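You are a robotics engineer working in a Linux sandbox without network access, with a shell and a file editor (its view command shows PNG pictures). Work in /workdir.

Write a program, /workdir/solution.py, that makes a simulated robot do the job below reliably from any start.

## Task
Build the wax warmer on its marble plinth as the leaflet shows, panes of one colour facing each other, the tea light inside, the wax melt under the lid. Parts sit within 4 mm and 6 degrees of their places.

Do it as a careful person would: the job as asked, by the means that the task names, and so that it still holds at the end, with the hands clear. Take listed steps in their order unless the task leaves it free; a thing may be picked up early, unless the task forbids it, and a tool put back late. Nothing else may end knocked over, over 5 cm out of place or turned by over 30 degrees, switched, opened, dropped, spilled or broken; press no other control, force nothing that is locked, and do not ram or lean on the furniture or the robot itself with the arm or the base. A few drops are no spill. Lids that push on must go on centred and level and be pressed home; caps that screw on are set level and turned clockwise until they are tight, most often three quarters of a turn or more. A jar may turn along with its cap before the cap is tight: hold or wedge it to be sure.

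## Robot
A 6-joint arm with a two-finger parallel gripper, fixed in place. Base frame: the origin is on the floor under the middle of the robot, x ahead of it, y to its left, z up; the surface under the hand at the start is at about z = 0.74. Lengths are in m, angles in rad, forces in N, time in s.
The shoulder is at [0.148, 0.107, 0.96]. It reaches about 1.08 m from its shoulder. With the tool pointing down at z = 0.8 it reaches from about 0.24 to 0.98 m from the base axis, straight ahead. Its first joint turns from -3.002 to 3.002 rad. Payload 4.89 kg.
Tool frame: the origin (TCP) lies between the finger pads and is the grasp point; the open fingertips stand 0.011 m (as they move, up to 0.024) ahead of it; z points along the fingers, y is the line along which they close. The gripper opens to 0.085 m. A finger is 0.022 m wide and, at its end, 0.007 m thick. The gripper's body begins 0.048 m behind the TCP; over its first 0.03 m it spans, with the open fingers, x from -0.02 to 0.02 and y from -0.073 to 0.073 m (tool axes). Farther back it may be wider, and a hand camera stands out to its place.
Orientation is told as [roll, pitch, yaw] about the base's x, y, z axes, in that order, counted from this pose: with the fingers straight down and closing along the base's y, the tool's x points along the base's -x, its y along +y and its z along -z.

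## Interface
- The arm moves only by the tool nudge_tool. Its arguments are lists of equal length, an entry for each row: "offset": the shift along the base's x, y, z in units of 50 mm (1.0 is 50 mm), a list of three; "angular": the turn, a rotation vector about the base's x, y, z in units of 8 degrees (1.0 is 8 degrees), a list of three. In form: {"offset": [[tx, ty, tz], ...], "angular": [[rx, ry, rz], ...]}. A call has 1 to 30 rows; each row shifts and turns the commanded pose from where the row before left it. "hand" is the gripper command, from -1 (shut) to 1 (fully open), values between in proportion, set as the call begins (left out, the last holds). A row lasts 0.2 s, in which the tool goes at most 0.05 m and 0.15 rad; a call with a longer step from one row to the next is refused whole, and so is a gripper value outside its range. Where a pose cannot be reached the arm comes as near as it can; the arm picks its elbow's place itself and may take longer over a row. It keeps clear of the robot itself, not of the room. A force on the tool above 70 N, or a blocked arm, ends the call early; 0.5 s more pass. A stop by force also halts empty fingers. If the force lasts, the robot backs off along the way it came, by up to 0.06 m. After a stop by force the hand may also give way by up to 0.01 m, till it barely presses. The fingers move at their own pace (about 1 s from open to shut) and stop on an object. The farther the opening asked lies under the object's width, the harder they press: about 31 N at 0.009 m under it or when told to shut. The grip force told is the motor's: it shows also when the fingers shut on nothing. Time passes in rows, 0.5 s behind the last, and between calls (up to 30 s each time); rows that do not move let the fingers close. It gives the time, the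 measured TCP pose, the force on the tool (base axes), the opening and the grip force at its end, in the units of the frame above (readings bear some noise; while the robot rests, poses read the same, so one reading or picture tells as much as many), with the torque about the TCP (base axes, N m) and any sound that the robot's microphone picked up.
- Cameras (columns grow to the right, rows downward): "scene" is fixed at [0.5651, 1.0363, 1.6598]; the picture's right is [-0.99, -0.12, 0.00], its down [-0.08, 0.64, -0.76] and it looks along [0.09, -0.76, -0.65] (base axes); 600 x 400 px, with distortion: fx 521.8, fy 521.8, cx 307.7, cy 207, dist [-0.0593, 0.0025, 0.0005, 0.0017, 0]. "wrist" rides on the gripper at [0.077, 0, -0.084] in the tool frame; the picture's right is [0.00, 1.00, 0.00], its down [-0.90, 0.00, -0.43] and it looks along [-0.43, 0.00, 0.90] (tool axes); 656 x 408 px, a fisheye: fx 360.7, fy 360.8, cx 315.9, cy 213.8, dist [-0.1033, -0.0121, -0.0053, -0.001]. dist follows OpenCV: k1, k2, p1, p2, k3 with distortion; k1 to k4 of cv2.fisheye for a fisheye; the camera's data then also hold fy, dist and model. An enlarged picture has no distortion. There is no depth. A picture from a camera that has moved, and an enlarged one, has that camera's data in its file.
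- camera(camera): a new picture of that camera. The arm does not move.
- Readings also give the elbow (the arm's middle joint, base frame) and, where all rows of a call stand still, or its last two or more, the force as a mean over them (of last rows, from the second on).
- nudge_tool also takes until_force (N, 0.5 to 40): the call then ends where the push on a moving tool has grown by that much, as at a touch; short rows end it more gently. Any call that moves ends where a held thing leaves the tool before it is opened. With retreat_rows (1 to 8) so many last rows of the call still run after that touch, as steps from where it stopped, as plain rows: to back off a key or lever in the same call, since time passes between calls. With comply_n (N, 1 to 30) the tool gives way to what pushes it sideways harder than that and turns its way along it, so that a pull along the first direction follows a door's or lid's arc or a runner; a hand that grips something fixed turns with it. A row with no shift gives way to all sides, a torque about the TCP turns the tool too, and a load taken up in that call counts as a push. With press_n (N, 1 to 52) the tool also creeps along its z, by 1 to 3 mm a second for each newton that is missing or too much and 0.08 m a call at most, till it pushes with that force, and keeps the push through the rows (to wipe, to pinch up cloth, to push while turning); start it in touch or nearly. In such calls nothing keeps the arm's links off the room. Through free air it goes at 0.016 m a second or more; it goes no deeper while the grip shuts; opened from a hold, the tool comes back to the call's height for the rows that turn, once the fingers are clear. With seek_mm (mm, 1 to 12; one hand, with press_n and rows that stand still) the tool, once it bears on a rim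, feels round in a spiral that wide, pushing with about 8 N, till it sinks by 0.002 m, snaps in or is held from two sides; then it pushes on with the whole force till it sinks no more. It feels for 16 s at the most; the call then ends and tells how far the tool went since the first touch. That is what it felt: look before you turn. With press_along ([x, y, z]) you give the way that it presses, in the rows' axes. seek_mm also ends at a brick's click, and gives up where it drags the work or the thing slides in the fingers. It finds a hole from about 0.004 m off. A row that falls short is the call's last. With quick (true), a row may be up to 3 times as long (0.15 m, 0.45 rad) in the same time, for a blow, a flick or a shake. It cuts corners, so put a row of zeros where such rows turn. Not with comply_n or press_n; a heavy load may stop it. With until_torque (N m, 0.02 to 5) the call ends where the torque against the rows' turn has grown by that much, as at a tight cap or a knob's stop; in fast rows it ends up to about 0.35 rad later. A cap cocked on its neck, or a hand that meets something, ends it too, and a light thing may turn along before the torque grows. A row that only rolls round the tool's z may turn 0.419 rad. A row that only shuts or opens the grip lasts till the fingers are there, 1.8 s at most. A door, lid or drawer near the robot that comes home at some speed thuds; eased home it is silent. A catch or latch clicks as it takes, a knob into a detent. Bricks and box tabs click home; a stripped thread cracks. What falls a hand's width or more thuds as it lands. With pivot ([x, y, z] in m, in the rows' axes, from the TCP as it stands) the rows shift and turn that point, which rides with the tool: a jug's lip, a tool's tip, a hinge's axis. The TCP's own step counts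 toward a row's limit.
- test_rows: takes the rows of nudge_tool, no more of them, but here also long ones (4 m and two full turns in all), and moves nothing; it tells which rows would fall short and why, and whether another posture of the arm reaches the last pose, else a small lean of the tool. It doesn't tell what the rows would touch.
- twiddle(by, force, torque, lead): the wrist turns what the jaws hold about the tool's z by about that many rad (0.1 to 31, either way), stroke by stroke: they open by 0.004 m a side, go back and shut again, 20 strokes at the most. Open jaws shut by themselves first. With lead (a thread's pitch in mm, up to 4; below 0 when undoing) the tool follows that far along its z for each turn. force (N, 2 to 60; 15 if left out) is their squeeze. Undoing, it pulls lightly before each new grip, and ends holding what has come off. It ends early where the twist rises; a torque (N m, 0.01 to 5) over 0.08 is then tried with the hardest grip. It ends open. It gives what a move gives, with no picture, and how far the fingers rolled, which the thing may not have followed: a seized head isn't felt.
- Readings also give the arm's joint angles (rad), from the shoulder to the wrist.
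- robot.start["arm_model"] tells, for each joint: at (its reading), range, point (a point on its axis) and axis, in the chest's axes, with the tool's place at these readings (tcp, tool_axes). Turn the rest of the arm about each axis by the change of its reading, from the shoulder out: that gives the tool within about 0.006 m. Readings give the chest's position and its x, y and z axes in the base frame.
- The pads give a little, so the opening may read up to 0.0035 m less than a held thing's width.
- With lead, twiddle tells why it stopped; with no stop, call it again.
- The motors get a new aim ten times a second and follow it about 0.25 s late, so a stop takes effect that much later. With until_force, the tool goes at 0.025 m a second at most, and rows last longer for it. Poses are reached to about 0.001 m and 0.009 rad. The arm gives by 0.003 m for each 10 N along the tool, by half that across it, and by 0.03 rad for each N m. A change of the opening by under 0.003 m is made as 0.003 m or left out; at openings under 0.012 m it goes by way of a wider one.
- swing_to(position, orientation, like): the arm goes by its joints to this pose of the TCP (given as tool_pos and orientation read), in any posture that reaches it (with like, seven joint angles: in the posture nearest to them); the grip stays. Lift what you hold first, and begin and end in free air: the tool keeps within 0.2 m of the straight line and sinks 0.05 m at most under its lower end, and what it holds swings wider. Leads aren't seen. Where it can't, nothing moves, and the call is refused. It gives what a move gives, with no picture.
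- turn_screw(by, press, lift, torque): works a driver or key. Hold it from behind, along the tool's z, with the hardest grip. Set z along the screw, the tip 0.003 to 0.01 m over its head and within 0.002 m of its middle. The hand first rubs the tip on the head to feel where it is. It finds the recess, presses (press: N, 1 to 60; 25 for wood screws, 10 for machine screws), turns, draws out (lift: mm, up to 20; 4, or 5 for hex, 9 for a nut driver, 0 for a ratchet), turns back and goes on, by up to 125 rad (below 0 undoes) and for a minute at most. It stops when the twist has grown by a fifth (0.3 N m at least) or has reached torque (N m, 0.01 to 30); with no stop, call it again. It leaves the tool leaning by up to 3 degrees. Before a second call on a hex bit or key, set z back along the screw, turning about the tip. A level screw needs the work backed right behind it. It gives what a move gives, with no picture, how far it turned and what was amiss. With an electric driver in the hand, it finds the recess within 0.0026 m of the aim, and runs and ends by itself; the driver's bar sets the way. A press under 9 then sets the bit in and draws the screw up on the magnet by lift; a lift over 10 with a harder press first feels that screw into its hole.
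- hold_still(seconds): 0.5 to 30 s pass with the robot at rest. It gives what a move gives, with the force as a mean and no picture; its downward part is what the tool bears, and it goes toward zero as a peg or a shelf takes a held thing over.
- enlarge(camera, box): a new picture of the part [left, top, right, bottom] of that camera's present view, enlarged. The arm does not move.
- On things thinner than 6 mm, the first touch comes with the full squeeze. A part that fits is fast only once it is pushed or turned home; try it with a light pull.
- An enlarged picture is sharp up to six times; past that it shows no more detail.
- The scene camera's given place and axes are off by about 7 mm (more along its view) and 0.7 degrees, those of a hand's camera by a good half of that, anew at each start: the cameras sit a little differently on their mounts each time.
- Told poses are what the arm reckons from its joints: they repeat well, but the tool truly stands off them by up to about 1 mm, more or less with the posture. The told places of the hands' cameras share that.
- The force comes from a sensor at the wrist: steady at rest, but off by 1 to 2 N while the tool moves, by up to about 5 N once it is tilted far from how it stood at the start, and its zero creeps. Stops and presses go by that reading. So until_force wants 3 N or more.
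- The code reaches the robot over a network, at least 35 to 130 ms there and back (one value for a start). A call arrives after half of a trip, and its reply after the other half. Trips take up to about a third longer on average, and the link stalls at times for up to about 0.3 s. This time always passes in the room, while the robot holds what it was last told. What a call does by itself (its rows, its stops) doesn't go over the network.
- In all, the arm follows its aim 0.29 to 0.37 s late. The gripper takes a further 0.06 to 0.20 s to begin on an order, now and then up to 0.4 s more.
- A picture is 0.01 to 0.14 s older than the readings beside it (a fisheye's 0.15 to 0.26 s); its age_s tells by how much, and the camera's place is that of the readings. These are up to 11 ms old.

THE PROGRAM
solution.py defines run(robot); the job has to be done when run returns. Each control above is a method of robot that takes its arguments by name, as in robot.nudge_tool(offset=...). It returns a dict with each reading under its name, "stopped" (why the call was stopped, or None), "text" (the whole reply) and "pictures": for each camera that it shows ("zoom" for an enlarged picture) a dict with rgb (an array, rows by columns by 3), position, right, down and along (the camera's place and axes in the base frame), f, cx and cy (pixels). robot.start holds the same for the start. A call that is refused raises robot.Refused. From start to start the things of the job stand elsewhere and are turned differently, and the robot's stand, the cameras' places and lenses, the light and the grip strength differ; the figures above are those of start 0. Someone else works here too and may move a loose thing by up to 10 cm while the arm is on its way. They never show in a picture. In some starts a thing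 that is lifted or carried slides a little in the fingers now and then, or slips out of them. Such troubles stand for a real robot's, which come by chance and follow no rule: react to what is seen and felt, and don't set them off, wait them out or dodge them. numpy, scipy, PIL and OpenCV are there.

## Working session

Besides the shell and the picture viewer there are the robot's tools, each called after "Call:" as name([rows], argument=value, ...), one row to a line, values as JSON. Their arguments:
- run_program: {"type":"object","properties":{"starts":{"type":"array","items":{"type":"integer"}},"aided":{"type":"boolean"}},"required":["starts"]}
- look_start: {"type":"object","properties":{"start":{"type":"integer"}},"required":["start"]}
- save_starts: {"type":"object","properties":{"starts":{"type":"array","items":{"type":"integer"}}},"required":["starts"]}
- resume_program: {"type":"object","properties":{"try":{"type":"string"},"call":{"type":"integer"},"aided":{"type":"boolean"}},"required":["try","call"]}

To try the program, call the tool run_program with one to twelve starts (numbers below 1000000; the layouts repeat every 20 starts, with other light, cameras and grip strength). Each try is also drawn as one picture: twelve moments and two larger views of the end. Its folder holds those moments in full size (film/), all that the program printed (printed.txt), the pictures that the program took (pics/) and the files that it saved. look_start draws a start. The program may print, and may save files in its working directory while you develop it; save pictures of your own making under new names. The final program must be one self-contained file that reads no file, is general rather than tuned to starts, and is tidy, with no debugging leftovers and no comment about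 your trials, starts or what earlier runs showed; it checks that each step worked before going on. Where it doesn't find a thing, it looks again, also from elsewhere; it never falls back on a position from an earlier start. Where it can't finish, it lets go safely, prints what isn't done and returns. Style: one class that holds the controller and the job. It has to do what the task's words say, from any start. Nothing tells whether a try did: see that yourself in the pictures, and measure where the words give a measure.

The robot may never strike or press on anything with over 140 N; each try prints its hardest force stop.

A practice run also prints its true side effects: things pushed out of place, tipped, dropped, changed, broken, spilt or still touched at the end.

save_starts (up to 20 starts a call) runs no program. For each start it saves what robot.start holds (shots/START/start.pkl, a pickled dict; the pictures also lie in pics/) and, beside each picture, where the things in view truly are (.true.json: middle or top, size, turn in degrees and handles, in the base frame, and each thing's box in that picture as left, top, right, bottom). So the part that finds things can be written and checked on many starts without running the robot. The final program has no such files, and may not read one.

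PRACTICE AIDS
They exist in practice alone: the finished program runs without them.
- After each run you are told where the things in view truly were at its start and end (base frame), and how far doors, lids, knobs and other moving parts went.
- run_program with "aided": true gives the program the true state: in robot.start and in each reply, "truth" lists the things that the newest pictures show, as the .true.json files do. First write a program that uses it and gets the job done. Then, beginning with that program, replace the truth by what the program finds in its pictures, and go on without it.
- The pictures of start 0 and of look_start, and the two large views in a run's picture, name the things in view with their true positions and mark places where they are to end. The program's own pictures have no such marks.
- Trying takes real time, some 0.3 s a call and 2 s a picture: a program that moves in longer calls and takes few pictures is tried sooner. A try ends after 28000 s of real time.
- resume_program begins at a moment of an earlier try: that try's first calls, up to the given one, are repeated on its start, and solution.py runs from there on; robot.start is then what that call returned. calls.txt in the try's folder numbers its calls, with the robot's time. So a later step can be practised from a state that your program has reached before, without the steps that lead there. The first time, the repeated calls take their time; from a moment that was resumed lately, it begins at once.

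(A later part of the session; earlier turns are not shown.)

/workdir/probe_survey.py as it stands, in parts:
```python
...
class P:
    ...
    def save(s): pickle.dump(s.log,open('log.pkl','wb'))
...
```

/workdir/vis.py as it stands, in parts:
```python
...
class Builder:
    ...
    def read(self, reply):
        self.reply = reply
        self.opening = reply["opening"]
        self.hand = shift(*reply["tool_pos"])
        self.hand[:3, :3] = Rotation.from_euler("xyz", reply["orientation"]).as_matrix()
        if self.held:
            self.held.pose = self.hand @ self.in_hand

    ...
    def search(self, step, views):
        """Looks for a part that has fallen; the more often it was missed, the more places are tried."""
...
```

```bash
cd /workdir && for s in 93 98 92 91; do echo == $s; grep -B4 "post_leans" runs/028_start$s/log.txt | grep -E "fit#|post_leans" | sed 's/[][(),]/ /g' | awk '/fit#/{printf "%.1f(q%s n%s) ", sqrt($14*$14+$15*$15)*2.164,$18,$20} /post_leans/{print $3}'; done; grep -B8 -A14 "RAISES the orange pane is not where" runs/028_start92/log.txt | cut -c1-150; python - <<'E'
import re
from PIL import Image
ims=[]
for s in (92,98):
    L=open(f'/workdir/runs/028_start{s}/log.txt').read().split('\n')
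    for i,l in enumerate(L):
        if 'post_leans True' in l: ims.append(Image.open(f'/workdir/runs/028_start{s}/fit%03d.jpg'%int(re.search(r'fit#(\d+)',L[i-1])[1])).resize((500,500)))
o=Image.new('RGB',(2000,500))
for k,i in enumerate(ims[:4]): o.paste(i,(500*k,0))
o.save('/workdir/v28.png')
E
```

```text
== 93
0.6(q0.68 n296) 0.2(q0.75 n348) 0.2(q0.83 n314) 0.2(q0.82 n336) False
0.4(q0.70 n296) 5.4(q0.73 n296) 0.3(q0.74 n314) 6.3(q0.78 n321) True
1.0(q0.85 n296) 1.1(q0.82 n298) 0.7(q0.82 n314) 0.8(q0.77 n310) False
0.5(q0.81 n325) 1.1(q0.67 n306) 0.3(q0.67 n288) 0.9(q0.77 n254) False
0.5(q0.77 n289) 0.4(q0.73 n255) 0.5(q0.79 n290) 0.7(q0.70 n254) False
== 98
0.3(q0.84 n297) 0.0(q0.84 n348) 0.3(q0.73 n309) 0.3(q0.80 n348) False
0.3(q0.79 n298) 0.4(q0.86 n294) 0.3(q0.83 n310) 0.4(q0.80 n308) False
0.5(q0.80 n307) 1.4(q0.68 n314) 0.8(q0.79 n255) 1.1(q0.72 n287) False
5.4(q0.78 n241) 6.3(q0.78 n285) 2.8(q0.80 n245) 3.0(q0.78 n272) True
1.1(q0.77 n253) 0.9(q0.69 n287) 0.5(q0.84 n257) 1.1(q0.75 n287) False
== 92
0.7(q0.82 n296) 0.3(q0.67 n348) 0.3(q0.83 n340) 0.6(q0.71 n362) False
0.3(q0.80 n296) 5.2(q0.79 n298) 0.8(q0.76 n340) 5.9(q0.82 n328) True
1.3(q0.67 n295) 6.6(q0.64 n299) 1.9(q0.66 n315) 4.7(q0.75 n320) True
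0.5(q0.86 n296) 0.7(q0.85 n298) 0.2(q0.81 n340) 0.2(q0.78 n340) False
0.3(q0.77 n306) 1.1(q0.71 n338) 1.2(q0.81 n253) 1.5(q0.80 n313) False
5.9(q0.77 n239) 5.9(q0.79 n313) 4.1(q0.74 n241) 4.8(q0.78 n302) True
0.7(q0.77 n254) 0.5(q0.80 n306) 1.1(q0.81 n254) 0.8(q0.78 n305) False
== 91
0.5(q0.83 n298) 0.2(q0.85 n348) 0.4(q0.80 n314) 0.3(q0.79 n336) False
0.3(q0.79 n298) 0.5(q0.87 n294) 0.5(q0.80 n314) 0.6(q0.82 n314) False
1.5(q0.61 n306) 1.1(q0.70 n314) 0.6(q0.82 n256) 0.6(q0.74 n289) False
0.6(q0.76 n255) 0.5(q0.83 n288) 0.2(q0.81 n256) 0.9(q0.71 n291) False
 367.3   post_leans True cpu 1.2
 367.3 approach orange pane
 367.3   choose_grip orange pane (0.003, [0.0, 0.0, 87.4, 0.0, 0.0, 0.0], 'plinth') cpu 0.0
 370.9   set_opening (0.017, 0.0168, 0.1) cpu 0.0
 372.8   travel [835.1, -19.2, 906.1, -0.0, -0.3, -9.2] cpu 0.1
 372.8   fit#97 562 [8, 8, 0, 0, 0, 4] d [-0.7, 0.6, 0.0, 0.0, -0.0, -0.2] q 0.84 n 275
 372.8   fit#98 288 [2, 2, 0, 2, 2, 3] d [0.0, -0.1, 0.0, 1.4, 0.1, 2.0] q 0.31 n 35
 372.8   spot orange pane (False, [833.3, -18.2, 768.0, 0.0, 0.0, -9.4]) cpu 0.4
 372.8 approach RAISES the orange pane is not where it was
 372.8 look_for orange pane
 375.7   set_opening (0.085, 0.0848, 0.1) cpu 0.0
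 375.7 find
 375.7 survey
 395.3   seek plinth (True, [840.0, 26.0, 740.0, -0.0, 0.0, -9.4]) cpu 4.2
 395.3   look_for orange pane ([832.5, -19.4, 812.0, -0.0, 0.0, -9.4], 'tilt 0', 'plinth') cpu 4.4
 404.4   travel [873.8, 26.1, 979.6, -0.2, 0.0, 0.0] cpu 0.3
 404.4   fit#99 792 [0, 0, 0, 4, 4, 3] d [-0.0, 0.0, -0.0, -0.5, 0.3, -0.6] q 0.67 n 295
 404.4   fit#100 792 [0, 0, 0, 4, 4, 3] d [0.0, 0.0, -0.0, -0.6, 3.0, -0.3] q 0.64 n 299
 404.4   fit#101 792 [0, 0, 0, 4, 4, 3] d [0.0, 0.0, 0.0, -0.5, 0.7, 0.3] q 0.66 n 315
 404.4   fit#102 792 [0, 0, 0, 4, 4, 3] d [0.0, -0.0, 0.0, -0.5, -2.1, -0.2] q 0.75 n 320
 404.4   post_leans True cpu 1.3
 404.4 approach orange pane
 404.4   choose_grip orange pane (0.003, [0.0, 0.0, 87.4, 0.0, 0.0, 0.0], 'plinth') cpu 0.0
```

View /workdir/v28.png

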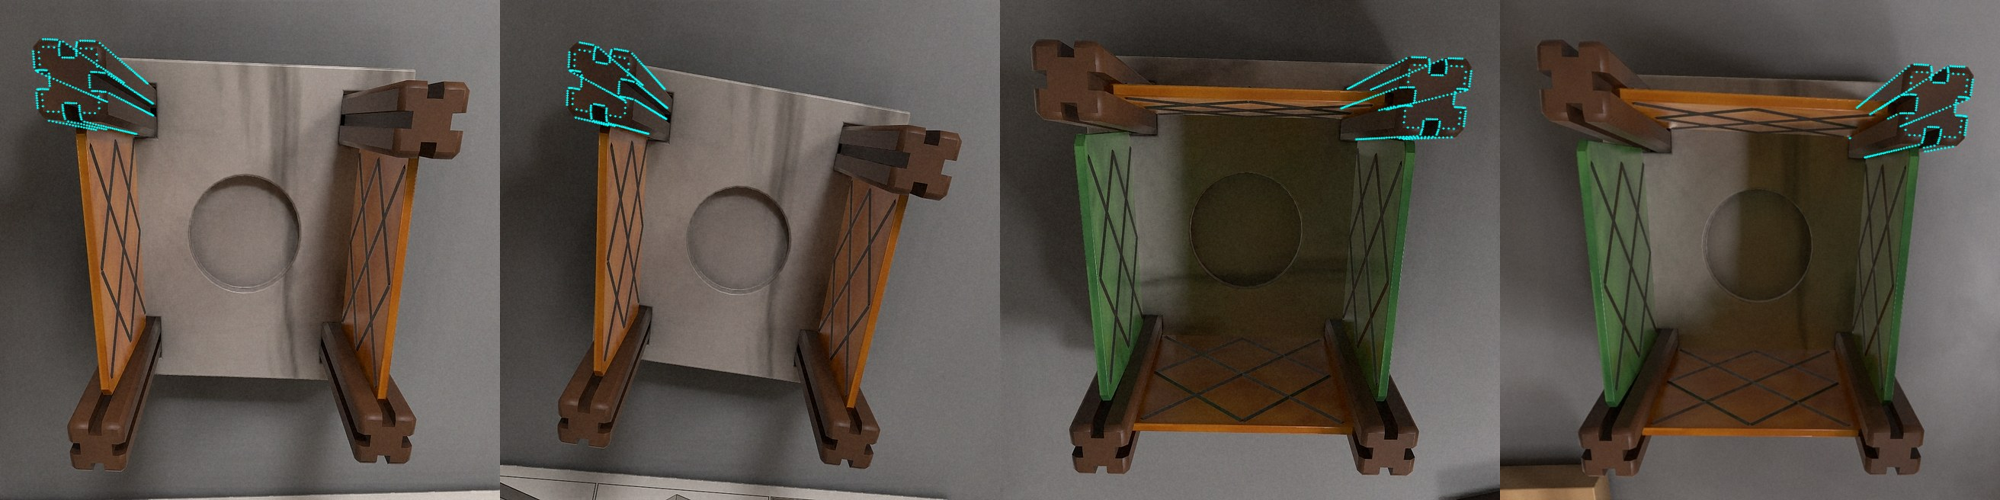

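```bash
cd /workdir && cat build.sh && wc -l src/*.py && cat src/a_head.py
```

```text
#!/bin/bash
cd /workdir; cat src/a_head.py src/b_vision.py src/c_job.py > vis.py
if [ "$1" = final ]; then cp vis.py solution.py; else cat vis.py src/z_dev.py $1 > solution.py; fi
python -c "import solution"
  456 src/a_head.py
  389 src/b_vision.py
  741 src/c_job.py
   63 src/p.py
   15 src/p1.py
   46 src/p2.py
   45 src/p3.py
   18 src/p4.py
   36 src/p5.py
   24 src/p6.py
   62 src/z_dev.py
 1895 total
"""Builds the wax warmer on its plinth, in the order of the leaflet.

Every part is found by fitting its known edges to pictures of the hand camera,
which is calibrated on the plinth first. A part is measured again in the fingers
before it is lowered into its place by feel, and is looked at afterwards.

Poses are 4 x 4 matrices. A part's frame lies in the middle of its foot, z up.
"""
import itertools
import math
from types import SimpleNamespace as Record

import cv2
import numpy as np
from scipy.ndimage import gaussian_filter, map_coordinates
from scipy.optimize import least_squares
from scipy.spatial.distance import cdist
from scipy.spatial.transform import Rotation

MM = 1e-3
DEG = math.pi / 180
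QUARTER = math.pi / 2
TABLE = 0.74


# ---------------------------------------------------------------- geometry

def shift(x=0.0, y=0.0, z=0.0):
    pose = np.eye(4)
    pose[:3, 3] = x, y, z
    return pose


def turn(x=0.0, y=0.0, z=0.0):
    """The turn by a rotation vector."""
    pose = np.eye(4)
    pose[:3, :3] = Rotation.from_rotvec([x, y, z]).as_matrix()
    return pose


def level(x, y, z, yaw=0.0):
    return shift(x, y, z) @ turn(z=yaw)


def twist(six):
    return shift(*six[:3]) @ turn(*six[3:6])


def inverse(pose):
    return np.linalg.inv(pose)


def moved(pose, points):
    return np.asarray(points) @ pose[:3, :3].T + pose[:3, 3]


def yaw_of(pose):
    return math.atan2(pose[1, 0], pose[0, 0])


def tilt_of(pose):
    return math.acos(min(1.0, max(-1.0, pose[2, 2])))


def wrap(angle, period=2 * math.pi):
    return (angle + period / 2) % period - period / 2


def apart(a, b):
    """Level distance between two poses."""
    return float(np.linalg.norm(a[:2, 3] - b[:2, 3]))


def box(pose, low, high):
    """A box from corner to corner in the frame of pose, as its middle and half sizes."""
    low, high = np.asarray(low, float), np.asarray(high, float)
    return pose @ shift(*(low + high) / 2), np.abs(high - low) / 2


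def box_points(boxes, spacing):
    """Points that cover the faces of the boxes."""
    points = []
    for pose, half in boxes:
        axes = [np.linspace(-h, h, max(2, int(math.ceil(2 * h / spacing)) + 1)) for h in half]
        grid = np.stack(np.meshgrid(*axes), -1).reshape(-1, 3)
        points.append(moved(pose, grid[(np.abs(grid) > half - 1e-9).any(1)]))
    return np.concatenate(points)


def distance_to(boxes, points):
    """Distance from each point to the nearest box; below zero inside one."""
    nearest = np.full(len(points), 1.0)
    for pose, half in boxes:
        over = np.abs((points - pose[:3, 3]) @ pose[:3, :3]) - half
        outside = np.linalg.norm(np.maximum(over, 0), axis=1)
        nearest = np.minimum(nearest, outside + np.minimum(over.max(1), 0))
    return nearest


def hidden_by(boxes, eye, points):
    """Which points have one of the boxes between them and the eye."""
    hidden = np.zeros(len(points), bool)
    for pose, half in boxes:
        start = (eye - pose[:3, 3]) @ pose[:3, :3]
        way = (points - eye) @ pose[:3, :3] + 1e-12
        a, b = (-half - start) / way, (half - start) / way
        enter, leave = np.minimum(a, b).max(1), np.maximum(a, b).min(1)
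        hidden |= (enter < leave) & (leave > 0) & (enter < 0.992)
    return hidden


# ------------------------------------------------------------ edge models
# An edge model has a row for each point on an edge: the point, the edge's
# direction, the normals of the two faces that meet there, and whether the edge
# also shows as a crease when both faces are seen. Sizes are given in mm, and a
# face by its normal's angle from z: 0 a top, 90 an outer and -90 an inner wall.

def edge_rows(points, directions, normal_a, normal_b, crease):
    columns = np.broadcast_arrays(np.asarray(points) * MM, directions, normal_a, normal_b)
    return np.column_stack(columns + (np.full(len(points), float(crease)),))


def face(outward, angle):
    return np.asarray(outward) * math.sin(angle * DEG) + np.array([0, 0, math.cos(angle * DEG)])


def line(a, b, normal_a, normal_b, spacing=2.0, crease=True):
    a, b = np.asarray(a, float), np.asarray(b, float)
    length = np.linalg.norm(b - a)
    count = max(1, round(length / spacing))
    along = (np.arange(count)[:, None] + 0.5) / count
    return edge_rows(a + along * (b - a), (b - a) / length, normal_a, normal_b, crease)


def ring(radius, z, faces, spacing=2.0, crease=True):
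    angles = np.linspace(0, 2 * math.pi, round(2 * math.pi * radius / spacing), endpoint=False)
    outward = np.column_stack([np.cos(angles), np.sin(angles), 0 * angles])
    return edge_rows(radius * outward + [0, 0, z], np.cross([0, 0, 1], outward),
                     face(outward, faces[0]), face(outward, faces[1]), crease)


def placed(pose, edges):
    turned = edges[:, 3:12].reshape(-1, 3) @ pose[:3, :3].T
    return np.column_stack([moved(pose, edges[:, :3]), turned.reshape(-1, 9), edges[:, 12]])


def around(edges, times=4):
    return np.vstack([placed(turn(z=2 * math.pi * k / times), edges) for k in range(times)])


def side(x, span, z, faces, spacing=2.0, crease=True):
    """A level edge that faces +x and runs over the span in y."""
    return line((x, span[0], z), (x, span[1], z), face([1, 0, 0], faces[0]),
                face([1, 0, 0], faces[1]), spacing, crease)


def rectangle(half_x, half_y, z, faces, spacing=2.0):
    return np.vstack([
        around(side(half_x, (1.5 - half_y, half_y - 1.5), z, faces, spacing), 2),
        placed(turn(z=QUARTER), around(side(half_y, (1.5 - half_x, half_x - 1.5), z, faces, spacing), 2))])


def slab(half_x, half_y, height):
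    return np.vstack([rectangle(half_x - 0.2, half_y - 0.2, height - 0.2, (0, 90), 3.0),
                      rectangle(half_x - 0.2, half_y - 0.2, 0.2, (90, 180), 3.0)])


def post_edges():
    """The edges of a post, which has chamfers and a groove on each side."""
    parts = [side(5, (-1.6, 1.6), 124, (0, 90), 0.5)]
    for s in (-1, 1):
        span = (2.6 * s, 6.6 * s)
        parts += [side(9, span, 122, (45, 90), 0.6, crease=False),
                  side(7.1, span, 124, (0, 45), 1.2),
                  line((5.3, 2.1 * s, 124), (7, 2.1 * s, 124), (0, 0, 1), (0, -s, 0), 0.45),
                  line((7.2, 2.1 * s, 123.9), (8.8, 2.1 * s, 122.2), (0.7, 0, 0.7), (0, -s, 0), 0.6),
                  line((9, 2.1 * s, 4), (9, 2.1 * s, 121), (1, 0, 0), (0, -s, 0), 4.0),
                  line((9, 7.1 * s, 4), (9, 7.1 * s, 121), (1, 0, 0), (0.7, 0.7 * s, 0), 4.0, crease=False),
                  side(9, span, 2, (90, 135), 0.4, crease=False),
                  side(7.1, span, 0, (135, 180), 0.4, crease=False)]
    return around(np.vstack(parts))


def pane_edges(edge_on=False):
    """The edges of a pane, which stands in its x-z plane and has its corners cut off. Seen edge on,
    it is these corners that tell how it is shifted and turned in its plane."""
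    outline = [(-37, 0), (37, 0), (40, 3), (40, 85), (37, 88), (-37, 88), (-40, 85), (-40, 3)]
    normals = [np.array([math.sin(k * 45 * DEG), 0, -math.cos(k * 45 * DEG)]) for k in range(8)]
    parts = []
    for k, (x, z) in enumerate(outline):
        next_x, next_z = outline[(k + 1) % 8]
        parts.append(line((x, -1, z), (x, 1, z), normals[k - 1], normals[k], 0.15 if edge_on else 0.2, edge_on))
        if k % 2 == 0:
            parts += [line((x, 1.5 * s, z), (next_x, 1.5 * s, next_z), normals[k], (0, s, 0), 3.0, crease=False)
                      for s in (-1, 1)]
    return np.vstack(parts)


def leaflet_edges():
    """The outline of the leaning sheet, from the middle of its foot; it faces -x."""
    corners = [(0, -210, 0.5), (0, 210, 0.5), (134, 210, 265), (134, -210, 265)]
    normal = face([-1, 0, 0], LEAFLET_SLOPE / DEG)
    return np.vstack([line(corners[k - 1], corners[k], normal, -normal, 8.0) for k in range(4)])


def leaflet_foot():
    """The sheet's foot. Rows that run across it beyond its ends count against longer edges."""
    foot = side(0, (-330, 330), 0, (0, 90), 4.0)
    foot[np.abs(foot[:, 1]) > 0.21, 3:6] = 1, 0, 0
    return foot


# --------------------------------------------------------------- the parts

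LEAFLET_SLOPE = 63.2 * DEG
QUADRANTS = ((1, 1), (1, -1), (-1, 1), (-1, -1))
CORNERS = [(46 * MM * x, 46 * MM * y) for x, y in QUADRANTS]
BLOCK_HOLES = [shift(24 * MM * x, 24 * MM * y, 8 * MM) for x, y in QUADRANTS]
STAND_SLOTS = [shift(0, y * MM, 8 * MM) for y in (-60, -20, 20, 60)]
SLOT_MOUTH = rectangle(41, 2.3, 18, (0, -90), 6.0)
POST_TOP = post_edges()[post_edges()[:, 2] > 0.1]
PANE_EDGE_ON = pane_edges(edge_on=True)

# Colours are log(R / G) and log(G / B) against the grey of the table: a middle and its leeway.
COLOURS = {
    "pale": ((0.03, 0.04), (0.1, 0.12)), "cream": ((0.06, 0.12), (0.08, 0.1)),
    "purple": ((0.36, -0.52), (0.25, 0.34)), "brass": ((0.36, 1.3), (0.27, 0.65)),
    "walnut": ((0.43, 0.4), (0.24, 0.27)), "oak": ((0.24, 0.35), (0.15, 0.17)),
    "orange": ((0.58, 1.15), (0.3, 0.62)), "green": ((-0.44, 0.72), (0.38, 0.55)),
}


def kind_of_thing(size, sides, edges, colours, patch, coarse=None, boxes=None, reversible=False, grain=1):
    """Size in mm; how many of its sides look alike (0: round); its edges; its colours and the patch
    that shows them; coarse edges to seek it by; the boxes it fills; whether either end may be up; and
    how rough its edges are."""
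    size = np.array(size) * MM
    spins = [turn(z=2 * math.pi * k / (sides or 24)) for k in range(sides or 24)]
    flips = [shift(z=size[2]) @ turn(x=math.pi) @ spin for spin in spins if reversible]
    return Record(size=size, sides=sides, edges=np.vstack(edges), colours=colours.split(), patch=patch[:, :3],
                  coarse=np.vstack(edges) if coarse is None else coarse, spins=spins, likenesses=spins + flips,
                  reversible=reversible, grain=grain,
                  boxes=boxes or [box(np.eye(4), size * [-0.5, -0.5, 0], size * [0.5, 0.5, 1])])


def spots(radius, z):
    return ring(radius, z, (0, 0), radius / 3)


def holes(half, z):
    return np.vstack([placed(shift(*corner), rectangle(half, half, z, (0, -90), 1.5)) for corner in CORNERS])


KINDS = {
    "plinth": kind_of_thing(
        (128, 128, 28), 4, [slab(64, 64, 28), holes(9.5, 27.8), ring(23.7, 27.8, (0, -90), 3.0)],
        "pale", spots(33, 28)),
    "leaflet": kind_of_thing(
        (193, 420, 265), 1, [leaflet_edges()], "pale", side(-15, (-200, 200), 0, (0, 0), 10),
        coarse=leaflet_foot(),
        boxes=[box(turn(y=-LEAFLET_SLOPE), (0, -0.21, -0.06), (0.297, 0.21, 0)),
               box(np.eye(4), (0.06, -0.21, 0), (0.195, 0.21, 0.12))]),
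    "post block": kind_of_thing(
        (100, 100, 30), 4, [slab(50, 50, 30)], "oak", rectangle(44, 44, 30, (0, 0), 12)),
    "pane stand": kind_of_thing(
        (100, 160, 26), 2, [slab(50, 80, 26)] + [placed(slot, SLOT_MOUTH) for slot in STAND_SLOTS],
        "oak", rectangle(46, 75, 26, (0, 0), 12), coarse=slab(50, 80, 26)),
    "candle cup": kind_of_thing(
        (46, 46, 23), 0, [ring(22.4, 23, (0, 90)), ring(20.1, 23, (0, -90)), ring(22.6, 0.3, (90, 180))],
        "brass", spots(12, 20)),
    "tea light": kind_of_thing(
        (38, 38, 15), 0, [ring(19.1, 15, (0, 90), 1.5), ring(18.1, 14.8, (0, -90), 3.0),
                          ring(19, 0.2, (90, 180), 1.5)],
        "cream", spots(11, 15)),
    "post": kind_of_thing(
        (18, 18, 124), 4, [post_edges()], "walnut", spots(3, 124),
        coarse=rectangle(8.3, 8.3, 124, (0, 90), 2.0), reversible=True),
    "pane": kind_of_thing(
        (80, 3, 88), 2, [pane_edges()], "orange green", line((-32, 0, 82), (32, 0, 82), 0, 0, 3),
        coarse=line((-38, 0, 88), (38, 0, 88), (0, 0, 1), (0, 1, 0), 5.0), reversible=True),
    "top frame": kind_of_thing(
        (128, 128, 14), 4, [slab(64, 64, 14), holes(10.1, 13.8), ring(23.9, 13.8, (0, -90))],
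        "walnut", spots(36, 14), reversible=True),
    "melting dish": kind_of_thing(
        (58, 58, 26), 0, [ring(29, 25, (30, 90)), ring(25.7, 26, (0, -90)), ring(28.6, 8, (90, 180))],
        "pale", spots(14, 16)),
    "wax melt": kind_of_thing(
        (38, 38, 19), 0, [ring(18.3, 18.4, (0, 90), 1.5, crease=False), ring(18.3, 0.5, (90, 180), 1.5)],
        "purple", spots(11, 19), reversible=True, grain=2),
    "lid": kind_of_thing(
        (58, 58, 38), 0, [ring(29, 8.5, (20, 90)), ring(28.8, 6.5, (90, 180)), ring(25.4, 10, (20, 90)),
                          ring(7.6, 37, (30, 90), crease=False)],
        "brass", spots(21, 18)),
}


def new_thing(kind, host=None, place=np.eye(4)):
    """A thing that stands at a place in its host, or by itself; it is not found yet."""
    return Record(name=kind, sort=kind, kind=KINDS[kind], colours=KINDS[kind].colours, host=host,
                  pose=place if host is None else host.pose @ place, found=False, fitted=False,
                  misses=0, views=[], failed_grips=[], failed_places=[])


def body(thing, pose=None):
    """The boxes that a thing fills."""
    return [((thing.pose if pose is None else pose) @ middle, half) for middle, half in thing.kind.boxes]


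def middle_of(thing, pose=None):
    return (thing.pose if pose is None else pose) @ shift(z=thing.kind.size[2] / 2)


def lies_at(thing, pose, goal, distance, angle):
    """Whether the pose is the goal, within a distance and an angle, or looks the same."""
    off = inverse(middle_of(thing, goal)) @ middle_of(thing, pose)
    angles = [Rotation.from_matrix((off @ like)[:3, :3]).magnitude() if thing.kind.sides else tilt_of(off @ like)
              for like in thing.kind.likenesses]
    return np.linalg.norm(off[:3, 3]) < distance and min(angles) < angle


def yaws_of(kind, spacing=3):
    """The yaws, so many degrees apart, at which an upright thing looks different."""
    return np.arange(-180 / kind.sides, 180 / kind.sides, spacing) * DEG if kind.sides else np.zeros(1)


def floors_at(point, boxes):
    """The heights of the table and of the tops of the broad, low boxes near a point."""
    return np.array([TABLE] + [pose[2, 3] + half[2] for pose, half in boxes
                               if half[2] < half[:2].min() > 0.04 and apart(pose, shift(*point)) < 0.11])


def laid_flat(thing, pose, boxes):
    """The pose with a face flat on the table or on one of the boxes, if it is nearly so."""
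    axis = max(np.vstack([pose[:3, :3].T, -pose[:3, :3].T]), key=lambda axis: axis[2])
    middle = middle_of(thing, pose)[:3, 3]
    flat = shift(*middle) @ turn(*np.cross(axis, [0, 0, 1])) @ shift(*-middle) @ pose
    gap = min(box_points(body(thing, flat), 1)[:, 2].min() - floors_at(middle, boxes), key=abs)
    return shift(z=-gap) @ flat if axis[2] > math.cos(3 * DEG) and abs(gap) < 2 * MM else pose


def seat_of(step):
    """The pose that a step gives its part."""
    return step.place if step.host is None else step.host.pose @ step.place


# ------------------------------------------------------------ arm and hand
# The hand's frame lies in the TCP. With the fingers straight down, z is up, y is
# the line along which they close, and the camera sits on the -x side.

SHOULDER = np.array([0.06, 0.0, 0.96])
UPPER_ARM, FOREARM = 0.425, 0.392
PAD = 11 * MM


def tip_length(opening):
    """How far the fingertips stand ahead of the TCP; they swing on links."""
    link, shut = 0.05715, -5.5 * DEG
    sine = math.sin(shut) + opening / 2 / link
    return 0.0243 - link * (math.cos(shut) - math.sqrt(1 - sine * sine))


def finger_boxes(hand, opening):
    tip, half = -tip_length(opening), opening / 2
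    return [each for s in (-1, 1) for each in (
        box(hand, (-PAD, s * half, tip), (PAD, s * (half + 0.0075), tip + 0.039)),
        box(hand, (-0.0135, s * (half + 0.007), tip + 0.017), (0.0135, s * (half + 0.018), tip + 0.05)),
        box(hand, (-0.02, s * (half + 0.002), tip + 0.04), (0.02, s * (half + 0.031), 0.05)))]


def hand_points(opening):
    """Points on the fingers, the gripper's body, the camera and the wrist."""
    origin = np.eye(4)
    bulk = [box(origin, (-0.02, -0.073, 0.048), (0.02, 0.073, 0.078)),
            box(origin, (-0.04, -0.065, 0.078), (0.04, 0.065, 0.12)),
            box(origin, (-0.104, -0.025, 0.068), (-0.04, 0.025, 0.125)),
            box(origin, (-0.045, -0.045, 0.12), (0.045, 0.045, 0.3))]
    return np.vstack([box_points(finger_boxes(origin, opening), 9 * MM), box_points(bulk, 20 * MM)])


def arm_at(hand):
    """The reach that the arm has to spare at this pose, and points under its wrist and forearm."""
    wrist = moved(hand, [0, 0, 0.242]) - SHOULDER
    heading = math.atan2(wrist[1], wrist[0]) - math.asin(0.134 / max(math.hypot(*wrist[:2]), 0.135))
    ahead, aside = turn(z=heading)[:3, :2].T
    link = np.cross(aside, hand[:3, 2])
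    joint = wrist - 0.1 * link / np.linalg.norm(link)
    out, up = joint @ ahead, joint[2]
    span = math.hypot(out, up)
    bend = math.acos(np.clip((UPPER_ARM ** 2 + span ** 2 - FOREARM ** 2) / (2 * UPPER_ARM * span), -1, 1))
    elbow = UPPER_ARM * face(ahead, (math.atan2(out, up) - bend) / DEG)
    inner = joint - 0.127 * aside
    line_of_arm = np.vstack([np.linspace(joint, inner - 0.04 * aside, 6), np.linspace(inner, elbow, 12)])
    skin = 0.05 * np.array([[0, 0, -1.1], ahead, -ahead, aside, -aside])
    roll = wrap(math.atan2(link @ hand[:3, 1], link @ hand[:3, 0]) + yaw_of(hand)) - yaw_of(hand)
    spare = min(UPPER_ARM + FOREARM - span, span - 0.17, out - 0.08, 0.1 * (165 * DEG - abs(roll)),
                0.3 * (np.linalg.norm(link) - 0.51))
    return spare, (SHOULDER + line_of_arm[:, None] + skin).reshape(-1, 3)


def new_grip(width, lean, x, y, z, edgewise=False):
    """A grip, given in mm and degrees: the hand leans about its closing line, with the middle of its
    fingertips at x, y, z of the part. It closes along the part's y or, edgewise, along its x."""
    tips = turn(z=QUARTER * edgewise) @ shift(x * MM, y * MM, z * MM)
    return Record(width=width * MM, edgewise=edgewise, tips=tips[:3, 3],
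                  pose=tips @ turn(y=lean * DEG) @ shift(z=tip_length(width * MM)))


def top_grips(width, height, y=0, reach=11):
    """Grips from above, with the fingertips at a height over the part's foot; a leaning tip's lower
    corner goes past the part's middle by reach."""
    return [new_grip(width, lean, np.sign(lean) * (reach - 11) * math.cos(lean * DEG), y,
                     height + PAD / MM * abs(math.sin(lean * DEG))) for lean in (0, -8, 8, -16, 16, -24, 24, -32, 32)]


def slant_grips(width, reach, z, edgewise=False):
    """Grips for a part that has fallen over; the tips go past its middle by no more than reach."""
    return [new_grip(width, s * lean, s * (PAD / MM * math.cos(lean * DEG) - reach), 0, z, edgewise)
            for lean in (16, 28, 36, 44, 52, 60, 68) for s in (-1, 1)]


# For each part the grips to build it in with, and those that only serve to stand it up again.
GRIPS = {
    "candle cup": (top_grips(45.6, 9, reach=6), slant_grips(45.6, 11, 12)),
    "tea light": (top_grips(38.1, 6, reach=6), slant_grips(38.1, 10, 12)),
    "post": (top_grips(18, 100), slant_grips(18, 7, 95) + slant_grips(18, 7, 65)),
    "pane": (top_grips(3, 63), slant_grips(3, -12, 58) + slant_grips(3, -18, 42) + [
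        grip for reach in (9, 1) for z in (52, 70) for grip in slant_grips(80, reach, z, True)]),
    "top frame": (top_grips(43, 2, -42.5, reach=6), []),
    "melting dish": (top_grips(58, 11, reach=6), slant_grips(58, 11, 14)),
    "wax melt": (top_grips(37.2, 9.5, reach=6), slant_grips(37.2, 11, 12)),
    "lid": (top_grips(15.6, 26, reach=6), slant_grips(15.6, 8, 32)),
}


def between(start, goal, stride, swing):
    """Even steps from start to goal, the short way through yaw 0."""
    angles = [Rotation.from_matrix(pose[:3, :3]).as_euler("xyz") for pose in (start, goal)]
    count = math.ceil(max(np.linalg.norm(goal[:3, 3] - start[:3, 3]) / stride,
                          np.abs(angles[1] - angles[0]).sum() / swing, 0.5))
    steps = np.tile(np.eye(4), (count, 1, 1))
    steps[:, :3, :3] = Rotation.from_euler("xyz", np.linspace(*angles, count + 1)[1:]).as_matrix()
    steps[:, :3, 3] = np.linspace(start[:3, 3], goal[:3, 3], count + 1)[1:]
    return list(steps)


def within_reach(hand, pull=0.0):
    """The pose drawn toward the robot by pull, and on till the arm reaches it."""
    inward = SHOULDER[:2] - hand[:2, 3]
    inward /= np.linalg.norm(inward)
    for extra in np.arange(0, 0.3, 0.005):
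        drawn = shift(*(pull + extra) * inward) @ hand
        if arm_at(drawn)[0] > 4 * MM:
            return drawn
    return hand
```

```bash
cd /workdir && cat src/c_job.py | head -420
```

```text
# ----------------------------------------------------------------- the job

SURVEY_PLACES = ((0.38, 0.3), (0.66, 0.3), (0.71, -0.07), (0.42, -0.07), (0.38, -0.44), (0.66, -0.44))
SURVEY_HEIGHT = 1.08
TABLE_AREA = (0.16, -0.78), (1.12, 0.62)
NUDGES = np.array([(0, 0), (0, 1), (0, -1), (1.5, 0), (-1.5, 0), (0, 2), (0, -2), (0, 3), (0, -3)]) * 0.9 * MM


class Builder:
    """Drives the arm and builds the warmer. Whatever goes wrong in a step raises RuntimeError."""

    def __init__(self, robot):
        self.robot = robot
        self.held = self.grip = None
        self.in_hand = np.eye(4)
        self.read(robot.start)
        self.aim = self.hand
        self.correction = np.eye(4)
        self.grey = self.rim = None
        self.surveys = 0
        self.lens = make_view(robot.start["pictures"]["wrist"], self.correction)
        self.mount = inverse(self.hand) @ self.lens.told

        self.plinth, self.leaflet = new_thing("plinth"), new_thing("leaflet")
        self.block, self.stand = new_thing("post block"), new_thing("pane stand")
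        self.posts = [new_thing("post", self.block, place) for place in BLOCK_HOLES]
        self.panes = [new_thing("pane", self.stand, place) for place in STAND_SLOTS]
        self.loose = [new_thing(name) for name in
                      ("top frame", "candle cup", "tea light", "wax melt", "melting dish", "lid")]
        self.things = [self.plinth, self.leaflet, self.block, self.stand] + self.loose + self.posts + self.panes

    # ---- moving

    def read(self, reply):
        self.reply = reply
        self.opening = reply["opening"]
        self.hand = shift(*reply["tool_pos"])
        self.hand[:3, :3] = Rotation.from_euler("xyz", reply["orientation"]).as_matrix()
        if self.held:
            self.held.pose = self.hand @ self.in_hand

    def send(self, steps, rest=0, **options):
        """Runs the hand through the steps, a row for each. Tells whether it was stopped on the way."""
        steps = list(steps) + [steps[-1] if steps else self.aim] * rest
        for first in range(0, len(steps), 30):
            poses = [self.aim] + steps[first:first + 30]
            pairs = list(zip(poses, poses[1:]))
            offsets = [(b[:3, 3] - a[:3, 3]) / 0.05 for a, b in pairs]
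            turns = [Rotation.from_matrix(b[:3, :3] @ a[:3, :3].T).as_rotvec() / (8 * DEG) for a, b in pairs]
            self.read(self.robot.nudge_tool(offset=np.array(offsets).tolist(), angular=np.array(turns).tolist(),
                                            **options))
            self.aim = poses[-1]
            off = inverse(self.aim) @ self.hand
            if self.reply["stopped"] or np.linalg.norm(off[:3, 3]) > 3 * MM or tilt_of(off) > 1.5 * DEG:
                self.aim = self.hand
            self.check_hold()
            if self.reply["stopped"]:
                return True
        return False

    def check_hold(self):
        if self.held and self.opening < max(self.grip.width - 6 * MM, 1.2 * MM):
            lost, self.held = self.held, None
            lost.found = False
            raise RuntimeError(f"the {lost.name} has left the fingers")

    def glide(self, *goals, stride=40 * MM, rest=0):
        """A free move through the goals, with a pause at each corner."""
        steps = []
        for start, goal in zip((self.aim,) + goals, goals):
            if not np.allclose(start, goal, atol=1e-5):
                steps += steps[-1:] + between(start, goal, stride, 0.13)
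        if self.send(steps, rest):
            raise RuntimeError(f"the arm was {self.reply['stopped']}")

    def feel(self, goal, force, stride=2 * MM):
        """A slow move that ends at a touch. Tells whether it did."""
        return self.send(between(self.aim, goal, stride, 0.02), until_force=force)

    def set_opening(self, opening):
        self.send([], rest=4, hand=float(np.clip(2 * opening / 0.085 - 1, -1, 1)))

    def settle(self, goal, point=(0, 0, 0), within=0.35 * MM):
        """Brings the hand to the goal so exactly that a point of it is right. The arm ignores the
        smallest steps, so it comes in by a short hop and twist."""
        for _ in range(3):
            self.glide(shift(z=5 * MM) @ goal @ turn(z=1.5 * DEG), goal, stride=15 * MM, rest=1)
            miss = moved(goal, point) - moved(self.hand, point)
            if np.linalg.norm(miss[:2]) < within and tilt_of(inverse(goal) @ self.hand) < 0.3 * DEG:
                break
            self.aim = self.hand
        if np.linalg.norm(miss) > 3 * MM:
            raise RuntimeError("the arm does not reach the place")
        self.aim = goal

    def rise(self, height):
        self.glide(within_reach(shift(z=max(0, height - self.aim[2, 3])) @ self.aim))

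    # ---- keeping clear

    def known(self, *ignored):
        return [thing for thing in self.things
                if thing.found and all(thing is not other for other in (self.held, *ignored))]

    def obstacles(self, *ignored):
        return [each for thing in self.known(*ignored) for each in body(thing)]

    @staticmethod
    def room_at(hand, points, boxes):
        """The reach to spare at a pose, and the gap between all that moves and the boxes."""
        spare, arm = arm_at(hand)
        near = [each for each in boxes if apart(each[0], hand) < 0.5]
        return spare, distance_to(near, np.vstack([moved(hand, points), arm])).min()

    def way_to(self, goal):
        """The lowest clear way to the goal, or None: up, across and down. It stays above the height
        of the loose parts, which someone may have moved."""
        start = self.aim
        boxes = self.obstacles() + [box(shift(z=TABLE), (-0.2, -1, -0.05), (1.3, 1, 0.025))]
        points = hand_points(self.opening)
        if self.held:
            points = np.vstack([points, box_points(body(self.held, self.in_hand), 10 * MM)])
        ends = [(end[:3, 3], self.room_at(end, points, boxes)[1]) for end in (start, goal)]

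        def shortfall(way, enough):
            worst = 0.0
            for a, b in zip(way, way[1:]):
                for pose in between(a, b, 20 * MM, 0.15):
                    wanted = min([25 * MM] + [gap + 0.3 * np.linalg.norm(pose[:3, 3] - end) for end, gap in ends])
                    spare, gap = self.room_at(pose, points, boxes)
                    worst = max(worst, wanted - gap - 2 * MM, -3 * spare)
                    if worst > enough:
                        return worst
            return worst

        ways = [[start, goal]]
        options = itertools.product(np.arange(0, 0.31, 0.025), (0, 0.06, 0.12, 0.2))
        for rise, pull in sorted(options, key=lambda option: option[0] + 0.8 * option[1]):
            first, last = (shift(z=max(start[2, 3], goal[2, 3]) + rise - end[2, 3]) @ end for end in (start, goal))
            ways.append([start, within_reach(first), within_reach(first, pull), within_reach(last, pull),
                         within_reach(last), goal])
        best, least = None, 18 * MM
        for way in ways:
            lack = shortfall(way, least)
            if lack < least:
                best, least = way[1:], lack
            if least <= 0:
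                break
        return best

    def travel(self, goal):
        way = self.way_to(goal)
        if way is None:
            raise RuntimeError("there is no clear way for the arm")
        self.glide(*way, rest=2)

    def awkwardness(self, poses, points, boxes):
        """A cost for working at these poses; infinite where the hand cannot be."""
        if abs(yaw_of(poses[0])) > 160 * DEG or tilt_of(poses[0]) > 70 * DEG:
            return math.inf
        if min(arm_at(pose)[0] for pose in poses) < 3 * MM:
            return math.inf
        spare, gap = np.min([self.room_at(pose, points, boxes) for pose in poses], axis=0)
        lowest = min(moved(poses[0], points)[:, 2].min(), arm_at(poses[0])[1][:, 2].min() - 10 * MM)
        if min(gap, lowest - TABLE) < 0.3 * MM:
            return math.inf
        return (4 * max(0, 1 - gap / (15 * MM)) ** 2 + max(0, 1 - spare / (25 * MM)) ** 2
                + tilt_of(poses[0]) / (16 * DEG) + 0.3 * (yaw_of(poses[0]) / QUARTER) ** 2)

    # ---- seeing

    def picture(self, points=None):
        """A view of the hand camera, enlarged to the points if there are any."""
        fingers = finger_boxes(self.hand, self.opening)
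        if points is None:
            fingers = [(middle, half + 4 * MM) for middle, half in fingers]
            shot = self.robot.camera(camera="wrist")["pictures"]["wrist"]
        else:
            self.lens.pose = self.hand @ self.mount @ self.correction
            pixels = np.clip(project(self.lens, points), (110, 0), self.lens.size - (110, 1))
            low, high = pixels.min(0), pixels.max(0)
            half = np.clip((high - low).max() / 2 + 8, 55, self.lens.size[1] / 2 - 1)
            middle = np.clip((low + high) / 2, half, self.lens.size - 1 - half)
            frame = [int(value) for value in np.concatenate([middle - half, middle + half])]
            shot = self.robot.enlarge(camera="wrist", box=frame)["pictures"]["zoom"]
        return make_view(shot, self.correction, fingers, body(self.held) if self.held else [])

    def close_up(self, *things):
        return self.picture(box_points([each for thing in things for each in body(thing)], 30 * MM))

    def survey(self):
        """Pictures of the whole table; each survey takes them from other places."""
        dx, dy = ((0, 0), (-0.05, 0.1), (0.04, -0.1))[self.surveys % 3]
        self.surveys += 1
        self.rise(SURVEY_HEIGHT)
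        views = []
        for x, y in SURVEY_PLACES if self.hand[1, 3] > -0.07 else SURVEY_PLACES[::-1]:
            self.glide(within_reach(level(x + dx, y + dy, SURVEY_HEIGHT)), stride=45 * MM, rest=2)
            views.append(self.picture())
        self.grey = np.median([table_grey(view) for view in views], axis=0)
        self.rim = table_rim(views, self.grey)
        return views

    def look_around(self, point, size):
        """Enlarged pictures of the space round a point, from above and from three sides."""
        points = box_points([(shift(*point), np.full(3, size / 2))], size)
        boxes, views = self.obstacles(), []
        for back, yaw in ((0.07, -1.3), (0.1, 0), (-0.03, 0), (0.07, 1.3)):
            poses = [within_reach(level(*point[:2], max(point[2] + 0.17, 0.98), yaw) @ shift(-back), pull)
                     for pull in (0, 0.04, 0.08, 0.12)]
            clear = [pose for pose in poses if self.room_at(pose, hand_points(self.opening), boxes)[1] > 20 * MM]
            way = clear and self.way_to(clear[0])
            if way:
                self.glide(*way, rest=2)
                views.append(self.picture(points))
        return views

    def contents(self, thing):
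        """All that stands in the thing or on it."""
        inner = [other for other in self.things if other.host is thing]
        return inner + [each for other in inner for each in self.contents(other)]

    def relocate(self, thing, pose):
        change = pose @ inverse(thing.pose)
        for each in [thing] + self.contents(thing):
            each.pose, each.found = change @ each.pose, True

    def unblock(self, views, *things):
        """Lets everything but these things stand in the way of the views."""
        boxes = self.obstacles(*things)
        for view in views:
            view.blockers = view.fingers + boxes + ([] if any(thing is self.held for thing in things) else view.load)

    def measure(self, views, thing, spread, pivot=(0, 0, 0)):
        """Fits a thing to the views near where it is thought to be. Gives the fit if it is good."""
        self.unblock(views, thing)
        edge_on = thing is self.held and thing.sort == "pane" and not self.grip.edgewise
        result = fit(views, PANE_EDGE_ON if edge_on else thing.kind.edges, thing.pose, spread, pivot,
                     grain=thing.kind.grain)
        return result if result.quality > (0.45 if thing.kind.sides else 0.6) and result.points >= 25 else None

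    def tint(self, views, thing, pose):
        """How much of the thing shows its colour."""
        shares = [colour_share(views, moved(pose, thing.kind.patch), colour, self.grey) for colour in thing.colours]
        return max(0.5 if share is None else share for share in shares)

    def seek(self, plan, thing):
        """Looks for an upright thing and its contents on the plan of the table."""
        group = [(each, inverse(thing.pose) @ each.pose) for each in [thing] + self.contents(thing)]
        members = [each for each, _ in group]
        edges = np.vstack([placed(place, each.kind.coarse) for each, place in group])
        if thing is self.leaflet:
            plan = make_plan(plan.views, (self.plinth.pose[0, 3], TABLE_AREA[0][1]), TABLE_AREA[1])
            yaws = np.arange(-30, 31, 1.5) * DEG
        else:
            yaws = yaw_of(thing.pose) + yaws_of(thing.kind)
        self.unblock(plan.views, *members)
        best, best_merit = None, 0.15
        for score, pose in scan(plan, edges, yaws, 8):
            if distance_to(self.obstacles(*members), moved(pose, [[0, 0, 5 * MM]]))[0] < 8 * MM:
                continue
            if thing is self.leaflet:
                result = fit(plan.views, thing.kind.edges, pose, (10, 50, 0, 0, 0, 2), count=1, grain=3)
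                score, pose = 1.5 * score * result.quality, result.pose
            shares = [self.tint(plan.views, each, pose @ place) for each, place in group]
            merit = score * min(1, shares[0] / 0.6) * min(1, np.mean(shares[1:] or [1]) / 0.6)
            if merit > best_merit:
                best, best_merit = pose, merit
        if best is not None:
            self.relocate(thing, best)
        return best is not None

    def find(self, things, views=None, rounds=3):
        """Finds upright things on the table, looking from elsewhere while one is missing. Gives the
        last views."""
        for _ in range(rounds):
            seen, views = views or self.survey(), None
            for view in seen:
                view.pose = view.told @ self.correction
            plan = make_plan(seen, *TABLE_AREA)
            things = [thing for thing in things if not self.seek(plan, thing)]
            if not things:
                break
        return seen

    def signs_of(self, part, views):
        return [evidence(view, part.colours[0], self.grey, self.known(part), self.rim) for view in views]

    def examine(self, part, point, seats):
        """Looks round a point for a part that may stand in one of the seats, stand on something or lie
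        in any way. Gives its pose and the views, or None."""
        kind, boxes = part.kind, self.obstacles(part)
        views = self.look_around(point, kind.size.max() + 30 * MM)
        if len(views) < 2:
            return None
        self.unblock(views, part)
        marks, area = self.signs_of(part, views), (point[:2] - 0.09, point[:2] + 0.09)
        pivot = np.array([0, 0, kind.size[2] / 2])
        core = pivot + 0.7 * (kind.edges[:, :3] - pivot)
        spread = np.array([5, 5, 5, 7, 7, {"post": 30}.get(part.sort, 7 if kind.sides else 0)])

        def coloured(pose):
            return votes(views, marks, moved(pose, core)).mean() > 0 or self.tint(views, part, pose) > 0.25

        def merit(result):
            taken = np.mean(distance_to(boxes, moved(result.pose, core)) < 0) > 0.4
            return -math.inf if taken else (result.quality - 0.35) * result.points

        starts = [seat for seat in seats if apart(seat, shift(*point)) < 0.08]
        for z in floors_at(point, boxes):
            standing = scan(make_plan(views, *area), kind.coarse, yaws_of(kind), 20, z)
            starts += [pose for _, pose in standing if coloured(pose)][:3]
        for near in blobs(views, marks, *area, 4 * MM, 1, point):
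            starts += tumbled_poses(views, marks, kind, near, boxes, 10)
        fits = [fit(views, kind.edges, start, spread, pivot, 1, kind.grain) for start in starts]
        for result in sorted(fits, key=merit, reverse=True)[:2]:
            for leeway in ([*kind.size / 3 / MM, *spread[3:] / 5], spread, spread / 2):
                result = max(result, fit(views, kind.edges, result.pose, leeway, pivot, 3, kind.grain), key=merit)
            clear = result.quality > (0.38 if part.sort == "post" else 0.5) and result.points >= 60
            if clear and merit(result) > 0 and coloured(result.pose):
                return laid_flat(part, result.pose, boxes), views
        return None

    def search(self, step, views):
        """Looks for a part that has fallen; the more often it was missed, the more places are tried."""
        part, slots = step.part, self.slots_for(step.part)
        last = middle_of(part)[:3, 3]
        for point in blobs(views, self.signs_of(part, views), *TABLE_AREA, 7 * MM, 1 + part.misses, last) + [last]:
            sighting = self.examine(part, point, [seat_of(place) for place in [step] + slots])
            if sighting:
                part.pose, part.views = sighting
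                part.found, part.host = True, None
                if lies_at(part, part.pose, seat_of(step), 5 * MM, 7 * DEG):
                    part.host, part.pose, part.views = step.host, seat_of(step), []
                elif any(lies_at(part, part.pose, seat_of(slot), 12 * MM, 12 * DEG) for slot in slots):
                    part.host = slots[0].host
                return

    def look_for(self, step):
        """Finds a part that is not where it was thought to be."""
        part = step.part
        part.misses += 1
        part.views = []
        self.set_opening(0.085)
        upright = part.misses == 1 and (part.host or part.sort not in ("post", "pane"))
        views = self.find([part.host or part] if upright else [], rounds=1)
        if not part.found:
            self.search(step, views)
        if not part.found:
            raise RuntimeError(f"the {part.name} is not to be seen")

    def calibrate_camera(self):
        """Looks at the plinth from several sides to learn how the camera sits on the hand."""
        views = []
        for forward, height, yaw in ((0, 0.98, 0), (0, 0.92, 1.5), (0.04, 0.92, 0.75), (-0.04, 0.92, 0),
                                     (0.04, 0.92, -0.75), (0, 0.92, -1.5)):
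            pose = level(*self.plinth.pose[:2, 3], height, yaw) @ shift(forward)
            self.glide(within_reach(pose), rest=2)
            views.append(self.close_up(self.plinth))
        result = calibrate(views, self.plinth.kind.edges, self.plinth.pose)
        if result is None or result.miss > 1.2:
            return False
        self.correction = result.correction
        self.relocate(self.plinth, result.pose)
        return True

    def get_bearings(self):
        """Finds everything on the table and tells the panes apart."""
        self.set_opening(0.085)
        for _ in range(4):
            views = self.find([self.plinth], rounds=1)
            if self.plinth.found and self.calibrate_camera():
                break
            self.plinth.found = False
        else:
            raise RuntimeError("the plinth is not to be seen")
        views = views + self.find([self.leaflet, self.block, self.stand] + self.loose, views)
        if not self.block.found or not self.stand.found:
            raise RuntimeError("the posts or the panes are not to be seen")
        self.unblock(views, *self.panes)

        def greenness(pane):
            green, orange = (colour_share(views, moved(pane.pose, pane.kind.patch), colour, self.grey) or 0
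                             for colour in ("green", "orange"))
            return green - orange

        self.panes.sort(key=greenness)
        for pane, colour in zip(self.panes, ("orange", "orange", "green", "green")):
            pane.colours, pane.name = [colour], f"{colour} pane"

    # ---- choosing

    def steps(self):
        """The leaflet's steps: the part, what it goes into, its place there, how deep it goes in, and by
        how much it may fall short of that."""
        frame, cup, light, melt, dish, lid = self.loose
        plan = [(cup, self.plinth, shift(z=22 * MM), 6), (light, cup, shift(z=14.5 * MM), 8.5)]
        plan += [(post, self.plinth, shift(*corner, 8 * MM), 20) for post, corner in zip(self.posts, CORNERS)]
        plan += [(pane, self.plinth, turn(z=k * QUARTER) @ shift(0, 46 * MM, 28 * MM), 104)
                 for pane, k in zip(self.panes, (0, 2, 1, 3))]
        plan += [(frame, self.plinth, shift(z=116 * MM), 16), (dish, frame, shift(z=6 * MM), 8),
                 (melt, dish, shift(z=11.5 * MM), 14.5), (lid, dish, shift(z=19.5 * MM), 6.5)]
        return [Record(part=part, host=host, place=place, depth=depth * MM, slack=max(2.5, depth / 10) * MM)
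                for part, host, place, depth in plan]

    def slots_for(self, part):
        """Steps that put a post or a pane back into a free place of its rack."""
        racks = {"post": (self.block, BLOCK_HOLES), "pane": (self.stand, STAND_SLOTS)}
        rack, places = racks.get(part.sort, (None, []))
        depths = [rack.kind.size[2] - place[2, 3] for place in places]
        steps = [Record(part=part, host=rack, place=place, depth=depth, slack=depth - 6 * MM)
                 for place, depth in zip(places, depths)]
        boxes = self.obstacles(part, rack)
        return [step for step in steps
                if distance_to(boxes, box_points(body(part, seat_of(step)), 10 * MM)).min() > 10 * MM]

    def open_places(self, part):
        """The points of the table within easy reach that are farthest from its rim, from all things and
        from where the part could not be put."""
        grid = np.array(list(itertools.product(np.arange(0.44, 0.8, 0.11), np.arange(-0.45, 0.36, 0.1), [TABLE])))
```

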